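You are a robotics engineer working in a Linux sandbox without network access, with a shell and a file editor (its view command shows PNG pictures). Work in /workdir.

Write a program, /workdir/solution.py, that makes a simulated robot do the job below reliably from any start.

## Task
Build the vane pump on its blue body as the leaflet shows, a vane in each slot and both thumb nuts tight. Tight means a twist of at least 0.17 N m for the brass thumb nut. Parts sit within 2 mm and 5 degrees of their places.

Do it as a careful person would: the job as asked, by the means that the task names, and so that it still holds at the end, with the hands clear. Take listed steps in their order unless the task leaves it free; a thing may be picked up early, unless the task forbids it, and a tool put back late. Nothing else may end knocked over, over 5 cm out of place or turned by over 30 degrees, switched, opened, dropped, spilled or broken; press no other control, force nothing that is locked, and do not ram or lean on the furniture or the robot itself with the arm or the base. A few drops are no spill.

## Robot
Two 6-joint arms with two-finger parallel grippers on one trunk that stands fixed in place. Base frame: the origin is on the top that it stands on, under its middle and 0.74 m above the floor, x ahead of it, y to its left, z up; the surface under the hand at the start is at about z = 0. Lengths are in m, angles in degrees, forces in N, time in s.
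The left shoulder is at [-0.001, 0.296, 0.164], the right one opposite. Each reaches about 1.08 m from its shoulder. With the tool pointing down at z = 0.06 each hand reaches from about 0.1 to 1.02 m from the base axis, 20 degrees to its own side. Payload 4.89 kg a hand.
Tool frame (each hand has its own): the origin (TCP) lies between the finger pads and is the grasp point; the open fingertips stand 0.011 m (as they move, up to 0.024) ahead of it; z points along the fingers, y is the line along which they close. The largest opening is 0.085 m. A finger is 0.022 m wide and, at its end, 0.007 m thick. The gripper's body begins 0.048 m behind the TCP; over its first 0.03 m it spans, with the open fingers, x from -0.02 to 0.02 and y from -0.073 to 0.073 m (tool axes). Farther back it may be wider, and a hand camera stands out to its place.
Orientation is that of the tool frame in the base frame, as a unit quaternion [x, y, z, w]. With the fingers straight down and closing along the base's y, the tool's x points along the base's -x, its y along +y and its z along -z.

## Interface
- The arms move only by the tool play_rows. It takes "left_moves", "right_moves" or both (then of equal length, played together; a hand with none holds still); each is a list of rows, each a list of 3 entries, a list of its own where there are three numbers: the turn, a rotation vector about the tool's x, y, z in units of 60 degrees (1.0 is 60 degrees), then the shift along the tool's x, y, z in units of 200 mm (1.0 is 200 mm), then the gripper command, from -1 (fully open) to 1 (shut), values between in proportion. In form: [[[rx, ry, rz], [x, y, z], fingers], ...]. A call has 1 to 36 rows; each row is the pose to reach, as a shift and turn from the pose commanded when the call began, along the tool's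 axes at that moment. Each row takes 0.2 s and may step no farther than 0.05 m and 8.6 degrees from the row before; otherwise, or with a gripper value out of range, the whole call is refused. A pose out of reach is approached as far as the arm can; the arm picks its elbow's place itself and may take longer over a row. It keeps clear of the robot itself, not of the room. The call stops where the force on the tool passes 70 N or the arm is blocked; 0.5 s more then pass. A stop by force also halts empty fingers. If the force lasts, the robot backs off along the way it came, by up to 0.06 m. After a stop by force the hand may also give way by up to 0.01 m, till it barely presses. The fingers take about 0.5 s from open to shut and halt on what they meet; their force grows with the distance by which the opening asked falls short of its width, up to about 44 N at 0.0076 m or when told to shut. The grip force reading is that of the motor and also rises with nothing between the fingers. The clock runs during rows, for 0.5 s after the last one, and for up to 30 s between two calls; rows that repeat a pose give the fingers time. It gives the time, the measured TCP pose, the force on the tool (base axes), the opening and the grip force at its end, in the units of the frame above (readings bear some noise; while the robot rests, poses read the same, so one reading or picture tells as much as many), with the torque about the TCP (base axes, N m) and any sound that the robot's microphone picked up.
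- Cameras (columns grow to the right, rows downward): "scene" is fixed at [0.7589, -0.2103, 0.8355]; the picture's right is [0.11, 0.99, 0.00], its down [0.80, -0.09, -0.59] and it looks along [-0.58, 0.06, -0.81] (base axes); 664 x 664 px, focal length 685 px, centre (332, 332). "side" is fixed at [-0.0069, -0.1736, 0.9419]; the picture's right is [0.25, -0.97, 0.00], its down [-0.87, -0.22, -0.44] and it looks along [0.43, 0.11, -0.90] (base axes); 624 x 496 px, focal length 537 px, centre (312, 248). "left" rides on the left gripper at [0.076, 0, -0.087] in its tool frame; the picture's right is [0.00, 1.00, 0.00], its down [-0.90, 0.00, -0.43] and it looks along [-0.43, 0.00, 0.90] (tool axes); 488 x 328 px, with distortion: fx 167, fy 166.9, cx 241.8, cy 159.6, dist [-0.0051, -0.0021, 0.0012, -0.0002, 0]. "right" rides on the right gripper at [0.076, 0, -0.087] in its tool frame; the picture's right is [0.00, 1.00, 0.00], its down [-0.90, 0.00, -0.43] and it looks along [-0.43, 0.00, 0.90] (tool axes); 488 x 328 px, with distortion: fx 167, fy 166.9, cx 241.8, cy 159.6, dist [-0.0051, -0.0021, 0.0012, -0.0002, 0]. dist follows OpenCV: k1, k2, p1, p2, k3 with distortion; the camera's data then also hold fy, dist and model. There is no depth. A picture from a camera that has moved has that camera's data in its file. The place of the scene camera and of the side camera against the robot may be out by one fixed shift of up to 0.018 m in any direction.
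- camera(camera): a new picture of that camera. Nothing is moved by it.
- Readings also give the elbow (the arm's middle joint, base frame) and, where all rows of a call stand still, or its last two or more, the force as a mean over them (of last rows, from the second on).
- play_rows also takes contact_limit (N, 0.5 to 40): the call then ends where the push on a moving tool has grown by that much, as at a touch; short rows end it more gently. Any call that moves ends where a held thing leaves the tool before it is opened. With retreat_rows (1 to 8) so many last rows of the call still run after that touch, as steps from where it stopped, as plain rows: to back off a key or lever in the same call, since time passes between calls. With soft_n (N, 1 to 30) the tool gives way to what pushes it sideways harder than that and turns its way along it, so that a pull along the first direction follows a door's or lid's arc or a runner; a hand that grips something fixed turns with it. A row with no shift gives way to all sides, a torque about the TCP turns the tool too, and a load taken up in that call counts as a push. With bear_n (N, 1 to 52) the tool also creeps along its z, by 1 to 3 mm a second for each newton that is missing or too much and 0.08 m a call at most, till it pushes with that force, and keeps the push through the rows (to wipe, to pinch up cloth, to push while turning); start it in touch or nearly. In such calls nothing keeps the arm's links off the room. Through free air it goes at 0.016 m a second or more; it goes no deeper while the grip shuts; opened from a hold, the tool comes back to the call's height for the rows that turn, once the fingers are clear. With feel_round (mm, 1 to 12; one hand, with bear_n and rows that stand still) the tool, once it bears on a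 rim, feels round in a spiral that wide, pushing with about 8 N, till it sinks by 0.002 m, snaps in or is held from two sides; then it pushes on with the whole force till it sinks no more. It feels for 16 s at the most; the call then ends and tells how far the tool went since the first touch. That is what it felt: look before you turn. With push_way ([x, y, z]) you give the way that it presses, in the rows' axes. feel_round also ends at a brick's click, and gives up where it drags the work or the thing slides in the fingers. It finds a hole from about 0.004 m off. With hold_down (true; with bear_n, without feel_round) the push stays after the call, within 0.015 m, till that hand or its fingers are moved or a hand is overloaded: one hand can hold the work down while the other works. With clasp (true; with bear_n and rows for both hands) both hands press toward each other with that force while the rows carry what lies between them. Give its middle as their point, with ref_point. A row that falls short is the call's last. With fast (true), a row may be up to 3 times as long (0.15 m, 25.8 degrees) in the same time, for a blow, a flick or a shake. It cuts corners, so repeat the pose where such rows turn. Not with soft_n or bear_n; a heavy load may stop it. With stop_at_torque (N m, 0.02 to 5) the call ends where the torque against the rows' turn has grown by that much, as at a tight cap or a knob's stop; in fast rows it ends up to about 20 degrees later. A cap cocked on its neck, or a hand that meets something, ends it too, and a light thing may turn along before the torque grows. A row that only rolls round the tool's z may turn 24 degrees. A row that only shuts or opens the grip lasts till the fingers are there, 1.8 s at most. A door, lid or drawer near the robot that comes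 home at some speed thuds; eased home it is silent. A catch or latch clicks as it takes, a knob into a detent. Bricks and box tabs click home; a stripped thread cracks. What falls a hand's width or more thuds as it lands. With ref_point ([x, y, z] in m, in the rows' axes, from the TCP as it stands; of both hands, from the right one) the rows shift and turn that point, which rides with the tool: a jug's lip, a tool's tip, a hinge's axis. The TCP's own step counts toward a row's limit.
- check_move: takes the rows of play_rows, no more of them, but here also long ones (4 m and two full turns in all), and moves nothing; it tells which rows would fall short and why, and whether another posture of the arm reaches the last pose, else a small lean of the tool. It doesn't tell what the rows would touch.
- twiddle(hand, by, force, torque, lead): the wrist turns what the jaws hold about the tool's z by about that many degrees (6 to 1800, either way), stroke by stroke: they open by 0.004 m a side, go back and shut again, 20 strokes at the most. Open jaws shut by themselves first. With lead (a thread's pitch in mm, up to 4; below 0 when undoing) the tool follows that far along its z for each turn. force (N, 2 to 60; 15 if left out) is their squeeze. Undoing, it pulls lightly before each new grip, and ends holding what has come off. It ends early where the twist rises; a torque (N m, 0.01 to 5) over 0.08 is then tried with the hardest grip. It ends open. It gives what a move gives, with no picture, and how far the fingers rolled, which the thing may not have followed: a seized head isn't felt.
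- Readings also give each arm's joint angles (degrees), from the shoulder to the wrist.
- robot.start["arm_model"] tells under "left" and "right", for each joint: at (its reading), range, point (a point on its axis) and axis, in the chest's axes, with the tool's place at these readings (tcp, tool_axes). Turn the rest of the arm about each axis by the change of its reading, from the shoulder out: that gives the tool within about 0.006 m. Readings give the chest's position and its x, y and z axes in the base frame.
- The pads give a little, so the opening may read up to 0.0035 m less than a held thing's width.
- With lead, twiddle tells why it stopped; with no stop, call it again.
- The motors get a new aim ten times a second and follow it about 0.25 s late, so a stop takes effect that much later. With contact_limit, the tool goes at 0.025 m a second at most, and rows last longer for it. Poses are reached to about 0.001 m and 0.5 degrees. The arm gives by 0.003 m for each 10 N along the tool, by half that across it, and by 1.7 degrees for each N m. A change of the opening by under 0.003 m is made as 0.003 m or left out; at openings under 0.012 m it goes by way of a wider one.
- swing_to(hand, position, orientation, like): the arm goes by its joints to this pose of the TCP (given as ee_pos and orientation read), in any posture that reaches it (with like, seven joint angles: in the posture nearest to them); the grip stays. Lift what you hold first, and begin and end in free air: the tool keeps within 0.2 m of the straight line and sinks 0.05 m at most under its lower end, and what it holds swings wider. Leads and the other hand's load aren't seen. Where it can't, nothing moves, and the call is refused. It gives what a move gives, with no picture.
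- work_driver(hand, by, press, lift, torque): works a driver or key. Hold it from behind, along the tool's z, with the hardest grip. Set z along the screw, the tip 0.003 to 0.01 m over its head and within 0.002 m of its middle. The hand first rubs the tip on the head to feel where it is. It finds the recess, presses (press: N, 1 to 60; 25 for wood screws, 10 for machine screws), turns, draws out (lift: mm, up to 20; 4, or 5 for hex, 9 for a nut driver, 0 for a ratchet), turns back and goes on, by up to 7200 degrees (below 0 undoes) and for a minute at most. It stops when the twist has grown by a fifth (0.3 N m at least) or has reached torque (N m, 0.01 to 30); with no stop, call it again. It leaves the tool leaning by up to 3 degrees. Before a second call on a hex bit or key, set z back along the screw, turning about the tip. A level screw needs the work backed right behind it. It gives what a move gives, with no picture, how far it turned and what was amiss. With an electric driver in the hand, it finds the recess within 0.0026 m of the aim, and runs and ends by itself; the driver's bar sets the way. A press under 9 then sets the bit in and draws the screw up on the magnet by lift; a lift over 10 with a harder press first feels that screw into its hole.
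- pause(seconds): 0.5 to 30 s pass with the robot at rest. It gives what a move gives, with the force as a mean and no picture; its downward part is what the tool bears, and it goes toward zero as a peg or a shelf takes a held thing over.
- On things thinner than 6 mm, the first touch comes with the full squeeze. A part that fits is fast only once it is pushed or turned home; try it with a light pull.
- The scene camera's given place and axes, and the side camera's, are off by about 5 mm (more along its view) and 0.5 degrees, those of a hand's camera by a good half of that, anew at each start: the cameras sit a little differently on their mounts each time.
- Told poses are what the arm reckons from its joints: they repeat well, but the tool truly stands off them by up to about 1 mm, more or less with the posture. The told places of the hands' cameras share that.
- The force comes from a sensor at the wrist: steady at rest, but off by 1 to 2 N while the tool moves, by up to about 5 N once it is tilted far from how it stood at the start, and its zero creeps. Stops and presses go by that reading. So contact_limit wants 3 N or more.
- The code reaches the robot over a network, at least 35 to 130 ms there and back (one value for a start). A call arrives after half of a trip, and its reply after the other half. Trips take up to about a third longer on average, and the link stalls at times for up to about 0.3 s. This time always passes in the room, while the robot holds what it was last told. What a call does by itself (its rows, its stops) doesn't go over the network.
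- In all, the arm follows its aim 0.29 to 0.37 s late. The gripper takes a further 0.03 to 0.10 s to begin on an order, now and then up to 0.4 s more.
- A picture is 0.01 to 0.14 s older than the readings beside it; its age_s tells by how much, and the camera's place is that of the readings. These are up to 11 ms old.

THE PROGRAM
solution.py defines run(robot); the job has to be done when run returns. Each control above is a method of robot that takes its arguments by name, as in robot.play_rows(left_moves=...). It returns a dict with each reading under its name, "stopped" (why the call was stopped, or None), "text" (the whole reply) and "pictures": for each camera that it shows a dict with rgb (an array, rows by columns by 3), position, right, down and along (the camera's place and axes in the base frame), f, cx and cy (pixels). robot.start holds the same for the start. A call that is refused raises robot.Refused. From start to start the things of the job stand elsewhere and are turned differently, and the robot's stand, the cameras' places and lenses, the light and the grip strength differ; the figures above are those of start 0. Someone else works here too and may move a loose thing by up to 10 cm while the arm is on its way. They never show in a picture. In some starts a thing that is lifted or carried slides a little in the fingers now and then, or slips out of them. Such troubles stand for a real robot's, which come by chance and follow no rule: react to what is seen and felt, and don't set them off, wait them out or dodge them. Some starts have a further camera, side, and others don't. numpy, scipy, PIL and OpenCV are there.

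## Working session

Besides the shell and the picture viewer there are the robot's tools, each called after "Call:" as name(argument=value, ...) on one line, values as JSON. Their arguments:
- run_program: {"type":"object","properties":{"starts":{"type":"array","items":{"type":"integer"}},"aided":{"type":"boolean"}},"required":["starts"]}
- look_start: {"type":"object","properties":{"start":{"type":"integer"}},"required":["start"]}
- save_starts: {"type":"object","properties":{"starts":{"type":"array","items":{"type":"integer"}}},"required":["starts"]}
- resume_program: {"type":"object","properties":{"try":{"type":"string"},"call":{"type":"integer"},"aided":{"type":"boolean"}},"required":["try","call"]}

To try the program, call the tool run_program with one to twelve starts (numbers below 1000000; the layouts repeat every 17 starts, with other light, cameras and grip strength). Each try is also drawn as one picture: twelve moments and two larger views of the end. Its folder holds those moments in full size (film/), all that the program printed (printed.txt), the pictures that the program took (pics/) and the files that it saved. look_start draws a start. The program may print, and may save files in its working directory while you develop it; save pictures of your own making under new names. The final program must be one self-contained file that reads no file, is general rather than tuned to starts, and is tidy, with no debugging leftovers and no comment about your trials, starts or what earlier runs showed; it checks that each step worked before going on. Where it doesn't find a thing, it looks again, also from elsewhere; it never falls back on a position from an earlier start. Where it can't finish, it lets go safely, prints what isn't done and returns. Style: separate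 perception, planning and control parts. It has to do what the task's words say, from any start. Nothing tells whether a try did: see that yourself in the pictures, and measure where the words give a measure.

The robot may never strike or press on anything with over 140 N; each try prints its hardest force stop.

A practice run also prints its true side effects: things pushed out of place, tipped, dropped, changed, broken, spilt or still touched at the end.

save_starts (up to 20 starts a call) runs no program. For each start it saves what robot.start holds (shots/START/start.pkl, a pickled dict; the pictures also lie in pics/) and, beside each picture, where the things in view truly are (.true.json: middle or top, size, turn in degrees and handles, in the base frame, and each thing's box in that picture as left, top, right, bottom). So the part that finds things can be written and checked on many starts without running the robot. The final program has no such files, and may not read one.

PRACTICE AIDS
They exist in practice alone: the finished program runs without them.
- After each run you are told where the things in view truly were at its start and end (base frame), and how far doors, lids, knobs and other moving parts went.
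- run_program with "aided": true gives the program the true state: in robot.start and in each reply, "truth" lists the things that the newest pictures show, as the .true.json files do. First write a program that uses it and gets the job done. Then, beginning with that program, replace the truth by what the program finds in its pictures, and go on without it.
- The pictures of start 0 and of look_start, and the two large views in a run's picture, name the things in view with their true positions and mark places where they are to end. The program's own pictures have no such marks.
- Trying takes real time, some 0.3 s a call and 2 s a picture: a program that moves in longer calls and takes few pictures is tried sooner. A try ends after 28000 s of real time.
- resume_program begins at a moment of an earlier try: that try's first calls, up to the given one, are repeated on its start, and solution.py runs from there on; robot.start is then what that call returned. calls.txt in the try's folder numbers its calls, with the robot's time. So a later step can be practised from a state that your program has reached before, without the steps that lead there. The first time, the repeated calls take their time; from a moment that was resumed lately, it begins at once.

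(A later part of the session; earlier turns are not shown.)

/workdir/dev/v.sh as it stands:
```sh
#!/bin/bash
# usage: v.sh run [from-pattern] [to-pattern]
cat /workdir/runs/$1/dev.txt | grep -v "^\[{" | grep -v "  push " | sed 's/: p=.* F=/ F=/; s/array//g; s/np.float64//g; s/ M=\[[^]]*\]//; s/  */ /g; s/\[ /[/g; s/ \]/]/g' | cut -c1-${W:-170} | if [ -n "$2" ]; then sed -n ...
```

```bash
cd /workdir/runs && grep "touched" 033_start33/dev.txt | head -6 | cut -c1-520; grep -h "TROUBLE the right arm fell" 033_start32/dev.txt | cut -c1-420; cd ../dev; W=200 ./v.sh 033_start38 "== vane 6" "TROUBLE" | cut -c1-200 | head; W=200 ./v.sh 033_start34 "== vane 6" "== cover" | grep -v "check\|  slot\|last" | cut -c1-220 | head -24
```

```text
  359.7 r touched [ 0.3789398  -0.02882351  5.16783114]: p=[ 235.55 -318.06   28.77] yaw=14.50 F=[2.  1.  3.2] M=[-0.13 -0.01  0.18] w=24.0 g=0.2 ["stopped in row 33 (right hand): the force on the tool changed by as much as was asked; the commanded pose now lies on the row's line, as far along as the tool got"]
  409.9 r touched [ 0.00464573 -0.2891668   5.35316342]: p=[ 235.52 -318.65   28.91] yaw=15.31 F=[1.8 1.2 1.8] M=[-0.16  0.08  0.21] w=24.5 g=0.1 ["stopped in row 33 (right hand): the force on the tool changed by as much as was asked; the commanded pose now lies on the row's line, as far along as the tool got"]
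  459.8 r touched [-0.72480513 -0.0892229   3.92209262]: p=[ 234.6  -318.17   27.31] yaw=15.73 F=[2.3 1.9 2.5] M=[-0.2   0.11  0.23] w=24.0 g=0.0 ["stopped in row 33 (right hand): the force on the tool changed by as much as was asked; the commanded pose now lies on the row's line, as far along as the tool got"]
  540.4 r touched [0.17212449 0.20582684 9.81786467]: p=[ 250.61 -313.16   33.18] yaw=17.24 F=[2.5 1.4 2.6] M=[-0.08 -0.05  0.19] w=23.5 g=0.1 ["stopped in row 32 (right hand): the force on the tool changed by as much as was asked; the commanded pose now lies on the row's line, as far along as the tool got"]
  637.4 r touched [-0.59060463 -0.53194945  3.10828557]: p=[ 234.82 -318.5    26.39] yaw=15.59 F=[1.7 0.7 2.5] M=[-0.14  0.2   0.12] w=24.5 g=0.1 ["stopped in row 33 (right hand): the force on the tool changed by as much as was asked; the commanded pose now lies on the row's line, as far along as the tool got"]
  800.8 r touched [-0.30179741  0.41254339  9.81561072]: p=[ 249.9  -312.31   33.22] yaw=18.01 F=[3.5 0.9 2.1] M=[-0.14  0.17  0.16] w=24.5 g=0.2 ["stopped in row 32 (right hand): the force on the tool changed by as much as was asked; the commanded pose now lies on the row's line, as far along as the tool got"]
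 2830.6 r TROUBLE the right arm fell behind on its way: p=[222.17 437.2  170.28] yaw=48.67 F=[1.3 0.2 0.7] M=[-0.1   0.25 -0.06] w=85.1 g=0.1 ['right hand out of reach, approached as far as the arm can: row 2 (row 2: the arm would meet the other arm; short by 0.02 m and 0.0 degrees)']
== vane 6 
 pinches {'left': 0, 'right': 0} spots 8
 pinches {'left': 0, 'right': 0} spots 8
 1125.1 r TROUBLE the vane is out of reach F=[0. 0. -0.2] w=85.1 g=0.0 
== vane 6 recover
 stock [327. -41.] [124, 125, 126]
 holder [339.14 -138.59 0.] [-83.55 0. 0.] 0.78
 slot vane [326. -89.] 0.08 82
 slot vane [332. -144.] 0.05 93
 slot vane [336. -187.] 0.07 74
== vane 6 
 pinches {'left': 63, 'right': 47} spots 8
 plan left grasp [0. 24.37 28.29] [90. 52.06 0.] w 14.8 goal [200. -165.81 0.] [-150. 0. 0.] drop 0.0 leans 35 52
 1261.0 l shut F=[2.1 1.1 3.2] w=0.0 g=25.2 
 1261.0 l TROUBLE the vane isn't between the fingers F=[2.1 1.1 3.2] w=0.0 g=25.2 
== vane 6 recover
 1262.1 l opened F=[2.7 1.1 0.4] w=26.9 g=0.1 
 stock [293. -238.] [128, 129, 130]
 holder [320.06 -234.72 0.] [-110.64 0. 0.] 0.8
 slot vane [328. -188.] 0.07 88
 slot vane [312. -231.] 0.05 79
 slot vane [296. -276.] 0.06 79
 slot vane [294. -173.] 0.08 88
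 slot vane [277. -218.] 0.07 76
 slot vane [261. -262.] 0.08 79
 fits vane [128, 129, 130] [([290, -233, 16], 90, 0.81, 175), ([297, -227, 16], 90, 0.37, 167), ([285, -237, 16], 90, 0.35, 175), ([289, -240, 16], 90, 0.33, 174)] T [([290, -232, 17], 90)]
 fits vane [131, 132, 133] [([290, -233, 17], 90, 0.74, 176), ([290, -233, 16], 90, 0.74, 176), ([290, -233, 17], 89, 0.73, 176), ([290, -233, 17], 89, 0.72, 176)] T [([290, -232, 17], 90)]
 => [280.13 -241.2 16.48] [130.07 0.1 89.9] 0.81 T d=[-0.1 0.8 0.5] yaw=-0 tilt=90
 pinches {'left': 89, 'right': 71} spots 8
 plan right grasp [0. 21.33 35.78] [-90. -34.9 0.] w 14.8 goal [200. -165.81 0.] [30. 0. 0.] drop 0.0 leans 55 35
 1384.2 r shut F=[-1.4 2.6 -1.9] w=14.4 g=34.7 
 1403.4 r set down [0.29 -0.18 0.12] [0.3 0.19 -0.11] F=[-2.5 -0.2 -2.] w=14.4 g=34.9 
 1404.5 r opened F=[-2.7 0.1 -2.6] w=26.2 g=0.0 
 stock [200. -166.] [134, 135, 136]
```

```bash
cd /workdir/dev && ls && wc -l p*.py && cat p1_shapes.py
```

```text
ba.py
base.py
build.py
cam.py
data.py
devlog.py
dm.py
dz.py
e1.py
e2.py
e3.py
e4.py
e5.py
e6.py
e7.py
e8.py
e9.py
lay.py
layouts.py
lib.py
m1.py
m2.py
m3.py
mont.py
old_p1.py
old_p2.py
old_p3.py
old_p4.py
old_p5.py
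p1_shapes.py
p2_vision.py
p3_control.py
p4_planning.py
p5_job.py
pin.py
proto.py
proto2.py
proto3.py
proto4.py
protolib.py
slides.py
sub.py
t1.py
t10.py
t11.py
t12.py
t13.py
t14.py
t15.py
t16.py
t17.py
t18.py
t19.py
t2.py
t20.py
t21.py
t22.py
t23.py
t24.py
t25.py
t26.py
t3.py
t4.py
t5.py
t6.py
t7.py
t8.py
t9.py
tools.py
v.sh
v1.py
   333 p1_shapes.py
   423 p2_vision.py
   275 p3_control.py
   345 p4_planning.py
   692 p5_job.py
    23 pin.py
    82 proto.py
    10 proto2.py
    11 proto3.py
    32 proto4.py
    78 protolib.py
  2304 total
"""Builds the vane pump: dowels, shaft, cam ring, rotor, vanes, cover and thumb nuts, in the leaflet's order.

Lengths are in mm and angles in degrees; poses are 4 x 4 matrices in the base frame.
The parts are GEOMETRY (shapes), PERCEPTION (pictures to poses), CONTROL (the hands),
PLANNING (grasps, ways and the choice of hand) and THE JOB (the steps with their checks).
"""
import copy
import functools
import itertools
from dataclasses import dataclass, field

import cv2
import numpy as np
from scipy import fft
from scipy.spatial import ConvexHull
from scipy.spatial.transform import Rotation

# ====================================================================================== GEOMETRY

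EDGE_SPACING = 1.8
ORIGIN = np.eye(4)


def pose(x=0.0, y=0.0, z=0.0, yaw=0.0, pitch=0.0, roll=0.0):
    result = np.eye(4)
    result[:3, :3] = Rotation.from_euler("ZYX", [yaw, pitch, roll], degrees=True).as_matrix()
    result[:3, 3] = x, y, z
    return result


def shifted(frame, x=0.0, y=0.0, z=0.0):
    return pose(x, y, z) @ frame


def at_height(frame, z):
    return shifted(frame, z=z - frame[2, 3])


def inverse(frame):
    return np.linalg.inv(frame)


def transform(frame, points):
    return np.asarray(points, float) @ frame[:3, :3].T + frame[:3, 3]


def place_of(frame):
    return frame[:3, 3].copy()


def spot_of(frame):
    return frame[:2, 3].copy()


def yaw_of(frame):
    return float(np.degrees(np.arctan2(frame[1, 0], frame[0, 0])))


def turn_of(frame):
    return Rotation.from_matrix(frame[:3, :3]).as_rotvec(degrees=True)


def tilt_of(frame):
    return float(np.degrees(np.arccos(np.clip(frame[2, 2], -1, 1))))


def wrapped(angle, period=360.0):
    return (angle + period / 2) % period - period / 2


def polar(radius, angle):
    return radius * np.array([np.cos(np.radians(angle)), np.sin(np.radians(angle))])


def length(vector):
    return float(np.linalg.norm(vector))


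def apart(one, other):
    """How far two spots or poses lie from each other, seen from above."""
    return length(np.subtract(*(item[:2, 3] if np.ndim(item) == 2 else item[:2] for item in (one, other))))


def left_of(vectors):
    return np.stack([-vectors[..., 1], vectors[..., 0]], -1)


class Disc:
    def __init__(self, radius, centre=(0.0, 0.0)):
        self.radius, self.centre = radius, np.array(centre, float)

    def distance(self, xy):
        return np.hypot(xy[..., 0] - self.centre[0], xy[..., 1] - self.centre[1]) - self.radius

    def rim(self, start=0.0, end=360.0):
        count = max(4, int(np.radians(end - start) * self.radius / min(EDGE_SPACING, self.radius / 2.5)))
        normals = polar(1.0, start + (np.arange(count) + 0.5) / count * (end - start)).T
        return self.centre + self.radius * normals, left_of(normals)

    def uprights(self, eye):
        away = eye[:2] - self.centre
        if length(away) <= self.radius:
            return np.zeros((0, 2))
        bearing = np.degrees(np.arctan2(away[1], away[0]))
        half = np.degrees(np.arccos(self.radius / length(away)))
        return self.centre + polar(self.radius, bearing + np.array([-half, half])).T


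class Polygon:
    """A convex outline with its corners in counter-clockwise order."""

    def __init__(self, corners):
        self.corners = np.array(corners, float)
        self.sides = np.roll(self.corners, -1, 0) - self.corners
        self.normals = -left_of(self.sides) / np.linalg.norm(self.sides, axis=1, keepdims=True)

    def distance(self, xy):
        return (xy @ self.normals.T - (self.corners * self.normals).sum(1)).max(-1)

    def rim(self):
        points, tangents = [], []
        for corner, side in zip(self.corners, self.sides):
            span = length(side)
            count = max(3, int(span / (EDGE_SPACING if span < 60 else 2 * EDGE_SPACING)))
            points.append(corner + np.linspace(1.2 / span, 1 - 1.2 / span, count)[:, None] * side)
            tangents.append(np.tile(side / span, (count, 1)))
        return np.vstack(points), np.vstack(tangents)

    def uprights(self, eye):
        return self.corners


def rectangle(size_x, size_y, centre=(0.0, 0.0), angle=0.0):
    corners = np.array([[1, 1], [-1, 1], [-1, -1], [1, -1]]) * [size_x / 2, size_y / 2]
    return Polygon(corners @ pose(yaw=angle)[:2, :2].T + centre)


def hexagon(across_flats, centre=(0.0, 0.0)):
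    return Polygon(polar(across_flats / np.sqrt(3), 30 + 60 * np.arange(6)).T + centre)


class Prism:
    """Outlines less holes, drawn up between two heights. Marks are further lines on its top."""

    def __init__(self, low, high, outlines, holes=(), marks=(), rims=(0.5, 1.0), sides=0.7):
        self.low, self.high, self.outlines, self.holes = low, high, list(outlines), list(holes)
        self.side_weight = sides
        points, tangents = (np.vstack(part) for part in zip(*(s.rim() for s in self.outlines + self.holes)))
        on_rim = abs(self.distance(points)) < 0.01
        points, tangents = points[on_rim], tangents[on_rim]
        self.centre = (points.min(0) + points.max(0)) / 2
        self.radius = np.linalg.norm(points - self.centre, axis=1).max() + 1.5
        lines = [(points, tangents, low, rims[0]), (points, tangents, high, rims[1])]
        lines += [(*mark, high, 1.0) for mark in marks]
        self.rims = np.vstack([np.c_[p, np.full(len(p), z), t, np.zeros(len(p)), np.full(len(p), weight)]
                               for p, t, z, weight in lines])

    def distance(self, xy):
        return np.max([np.min([s.distance(xy) for s in self.outlines], 0)] + [-h.distance(xy) for h in self.holes], 0)

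    def points(self):
        """Points on its rims and, more thinly, on the walls between them."""
        foot = self.rims[self.rims[:, 2] == self.low, :3]
        walls = [foot[::3] + [0, 0, rise] for rise in np.arange(10, self.high - self.low - 4, 10)]
        return np.vstack([self.rims[:, :3], *walls])

    def edges(self, eye):
        """Rows of point, tangent and weight for the rims and for the upright edges seen from the eye."""
        feet = np.vstack([s.uprights(eye) for s in self.outlines + self.holes])
        feet = feet[abs(self.distance(feet)) < 0.01]
        heights = np.arange(self.low + 1.5, self.high - 1.0, 1.3 * EDGE_SPACING)
        uprights = [[*foot, z, 0, 0, 1, self.side_weight] for foot in feet for z in heights]
        return np.vstack([self.rims, np.reshape(uprights, (-1, 7))])

    def hides(self, points, eye, margin):
        ray = eye - points
        rise = np.where(abs(ray[:, 2]) < 1e-6, 1e-6, ray[:, 2])
        levels = np.array([[self.low - margin], [self.high + margin]])
        crossings = np.sort((levels - points[:, 2]) / rise, axis=0)
        run = np.maximum(np.linalg.norm(ray[:, :2], axis=1), 1e-6)
        nearest = ((self.centre - points[:, :2]) * ray[:, :2]).sum(1) / run ** 2
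        miss = np.linalg.norm(points[:, :2] + nearest[:, None] * ray[:, :2] - self.centre, axis=1)
        half = np.sqrt(np.maximum((self.radius + margin) ** 2 - miss ** 2, 0)) / run
        clear = (max(margin, 0) * 2) / np.linalg.norm(ray, axis=1)
        first = np.max([crossings[0], nearest - half, clear], 0)
        last = np.min([crossings[1], nearest + half, np.ones(len(points))], 0)
        hidden = last > first
        steps = first[hidden, None] + np.linspace(0, 1, 12) ** 1.5 * (last - first)[hidden, None]
        samples = points[hidden, None, :2] + steps[..., None] * ray[hidden, None, :2]
        hidden[hidden] = self.distance(samples).min(1) < margin
        return hidden


class Solid:
    """A shape made of prisms. A steel rod on its side mirrors the bench in its flanks and shows as a thinner gleam,
    which is made for the bearing at which its upper side lies in its own frame."""

    def __init__(self, *prisms, gleam=None):
        self.prisms, self.gleam = prisms, gleam
        self.height = max(prism.high for prism in prisms)
        self.points = np.vstack([prism.points() for prism in prisms])
        self.middle = np.array([0, 0, self.height / 2])
        self.radius = float(np.linalg.norm(self.points[:, :2], axis=1).max())

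    def core(self):
        """Points all through its inside."""
        step = 1.0 if self.radius < 20 else 3.0
        across = np.arange(-round(self.radius / step), round(self.radius / step) + 1) * step
        grid = np.stack(np.meshgrid(across, across, np.arange(1.2, self.height, step)), -1).reshape(-1, 3)
        return grid[self.distance(grid) < -1.1]

    def look(self, place):
        """The shape that the eye makes out at this pose."""
        if self.gleam is None or abs(place[2, 2]) > 0.8:
            return self
        return self.gleam(5 * round(np.degrees(np.arctan2(place[2, 1], place[2, 0])) / 5))

    def upper_side(self, place):
        """Points just under the faces that look upward at this pose."""
        upper = self.core[self.distance(self.core + (2.6 if self.radius < 20 else 7.0) * place[2, :3]) > 0]
        return upper[::len(upper) // 150 + 1]

    def hides(self, points, eye, margin):
        return np.any([prism.hides(points, eye, margin) for prism in self.prisms], 0)

    def distance(self, points):
        return np.min([np.max([p.distance(points[:, :2]), points[:, 2] - p.high, p.low - points[:, 2]], 0)
                       for p in self.prisms], 0)

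    def edges(self, eye, faint=False):
        rows = np.vstack([prism.edges(eye) for prism in self.prisms])
        rows = rows[(rows[:, 6] > 0) | faint]
        return rows[~self.hides(rows[:, :3], eye, -0.15)]

    def flipped(self, place):
        """The pose in which it takes up the same room with its ends changed over."""
        return place @ pose(z=self.height, pitch=180)

    def resting(self, turn):
        """Its pose on the bench when turned this way, with its middle over the origin."""
        return shifted(turn, *-transform(turn, self.middle)[:2], -transform(turn, self.points)[:, 2].min())


@functools.lru_cache(maxsize=None)
def dowel_gleam(_):
    return Solid(Prism(CHAMFER, 48 - CHAMFER, [Disc(2.5)], rims=(0.7, 0.7), sides=1))


@functools.lru_cache(maxsize=None)
def shaft_gleam(up):
    return Solid(Prism(CHAMFER, 33, [Disc(4.5, polar(1.8, up))], rims=(1, 0), sides=0.6),
                 Prism(33.2, 56.8, [rectangle(0.2, 8.8, polar(7.4, up), up)], rims=(1.5, 1.5), sides=0.7),
                 Prism(57, 96 - CHAMFER, [Disc(4.0, polar(1.6, up))], rims=(0, 1), sides=0.6))


# The parts, each in a frame with its origin in the middle of its foot.
EAR_CIRCLE = 45.6
STUDS = [polar(EAR_CIRCLE, angle) for angle in (20, 200)]
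DOWEL_HOLES = [polar(EAR_CIRCLE, angle) for angle in (110, 305)]
PLATE_TOP, BODY_TOP, RING_TOP, COVER_TOP, STUD_TOP = 7.5, 40.0, 66.0, 75.0, 85.8
DOWEL_FOOT, SHAFT_FOOT, VANE_CIRCLE, CHAMFER = 26.0, 8.0, 20.2, 0.6
FLANGE = [Disc(39.9)] + [Disc(9.25, ear) for ear in STUDS + DOWEL_HOLES]
EAR_HOLES = [Disc(4.35, ear) for ear in STUDS + DOWEL_HOLES]
PORTS = [Disc(radius).rim(angle - 34, angle + 34) for radius in (20.5, 25.4) for angle in (0, 180)]
BOLTS = [Disc(5.0, (x, y)) for x in (-52.6, 52.6) for y in (-52.6, 52.6)]
FITTINGS = [rectangle(22, 12, polar(49, angle), angle) for angle in (160, 250)]

BODY = Solid(
    Prism(0, PLATE_TOP, [rectangle(121.2, 121.2)], rims=(0, 0.6), sides=0),
    Prism(PLATE_TOP, PLATE_TOP + 4, BOLTS, rims=(0, 0.2), sides=0),
    Prism(15, 27, FITTINGS, rims=(0, 0), sides=0),
    Prism(PLATE_TOP, BODY_TOP - CHAMFER, FLANGE, [Disc(7.05)] + [Disc(4.0, hole) for hole in DOWEL_HOLES], PORTS,
          rims=(0, 1), sides=0),
    *[Prism(BODY_TOP, STUD_TOP - CHAMFER / 2, [Disc(3.3, stud)], rims=(0, 0.3), sides=0.4) for stud in STUDS])
RING = Solid(Prism(0, 26.0, FLANGE, [Disc(31.4, (0, 3.3))] + EAR_HOLES))
COVER = Solid(Prism(0, 8.5, FLANGE, EAR_HOLES, rims=(0.3, 1)),
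              Prism(8.5, 24.8, [Disc(13.4)], [Disc(6.45)], rims=(0, 1), sides=0.3))
SLOTS = [rectangle(20, 5.9, polar(22, angle), angle) for angle in range(0, 360, 60)]
ROTOR = Solid(Prism(0, 26.0, [Disc(26.7)], [hexagon(15.5)] + SLOTS, rims=(0.3, 1), sides=0.4))
NUT = Solid(Prism(0, 8, [Disc(7.8)], [Disc(4.5)], rims=(0.6, 0), sides=0.6),
            Prism(8, 20.9, [Disc(10.6)], [Disc(4.5)], rims=(0.4, 1)))
DOWEL = Solid(Prism(0, 48, [Disc(3.3)], rims=(0.7, 1), sides=0),
              Prism(CHAMFER, 48 - CHAMFER, [Disc(3.85)], rims=(0.4, 0), sides=1), gleam=dowel_gleam)
SHAFT = Solid(Prism(0, 33, [Disc(6.85)], rims=(0.5, 0), sides=1),
              Prism(33, 57, [hexagon(15.0)], rims=(0.3, 0.7), sides=0.7),
              Prism(57, 96, [Disc(6.1)], rims=(0, 1), sides=1), gleam=shaft_gleam)
VANE = Solid(Prism(0, 26, [rectangle(14.8, 4.9)], rims=(1, 1), sides=1))

# The wooden holder, with the places of what stands in it.
HOLDER_FLOOR, HOLDER_TOP = 5.0, 14.0
HOLDER_DOWELS = [pose(x, 40, HOLDER_FLOOR) for x in (-48, 48)]
HOLDER_SHAFT = pose(0, 40, HOLDER_FLOOR)
HOLDER_VANES = [pose(x, y, HOLDER_FLOOR) for y in (-8, -46) for x in (-48, 0, 48)]
HOLDER = Solid(Prism(0, HOLDER_TOP, [rectangle(140, 130)],
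                     [rectangle(16, 6, place_of(p)[:2]) for p in HOLDER_VANES]
                     + [Disc(4.5, place_of(p)[:2]) for p in HOLDER_DOWELS] + [Disc(7.3, place_of(HOLDER_SHAFT)[:2])],
                     rims=(0.3, 0.6), sides=0.3))


def fingertips(opening):
    """How far the fingertips stand ahead of the TCP at this opening."""
    return np.sqrt(57.5 ** 2 - (opening / 2 - 5.7) ** 2) - 33.0


def box_corners(x, y, z):
    return np.array(list(itertools.product(x, y, z)), float)


def gripper_hulls(opening):
    """Convex pieces of the gripper in the tool frame, each as its corner points."""
    half, tip = opening / 2, fingertips(opening)
    finger = [
        box_corners((-11, 11), (half, half + 7.5), (tip - 38, tip)),
        np.vstack([box_corners((-8, 8), (half + 5, half + 12), (tip - 8,)),
                   box_corners((-13.5, 13.5), (half + 2, half + 16), (tip - 36, tip - 50))]),
        np.vstack([box_corners((-19.5, 19.5), (half + 1.5, half + 13), (tip - 38, tip - 50)),
                   box_corners((-19.5, 19.5), (7, 20), (-82,))]),
        np.vstack([box_corners((-13.5, 13.5), (half + 10, half + 31), (tip - 46, tip - 56)),
                   box_corners((-13.5, 13.5), (half / 6 + 50, half / 6 + 66), (-78,))]),
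    ]
    palm = np.vstack([box_corners((-20, 20), (-18, 18), (-48.5,)), box_corners((-33, 33), (-35, 35), (-85, -110))])
    return finger + [piece * [1, -1, 1] for piece in finger] + [palm]


CAMERA_HOUSING = box_corners((30, 104), (-24, 24), (-76, -125))


@functools.lru_cache(maxsize=None)
def gripper_shape(opening):
    """The corners of the gripper with its camera, and the planes of its convex pieces."""
    pieces = gripper_hulls(opening) + [CAMERA_HOUSING]
    return np.vstack(pieces), [np.unique(ConvexHull(piece).equations.round(6), axis=0) for piece in pieces]
```

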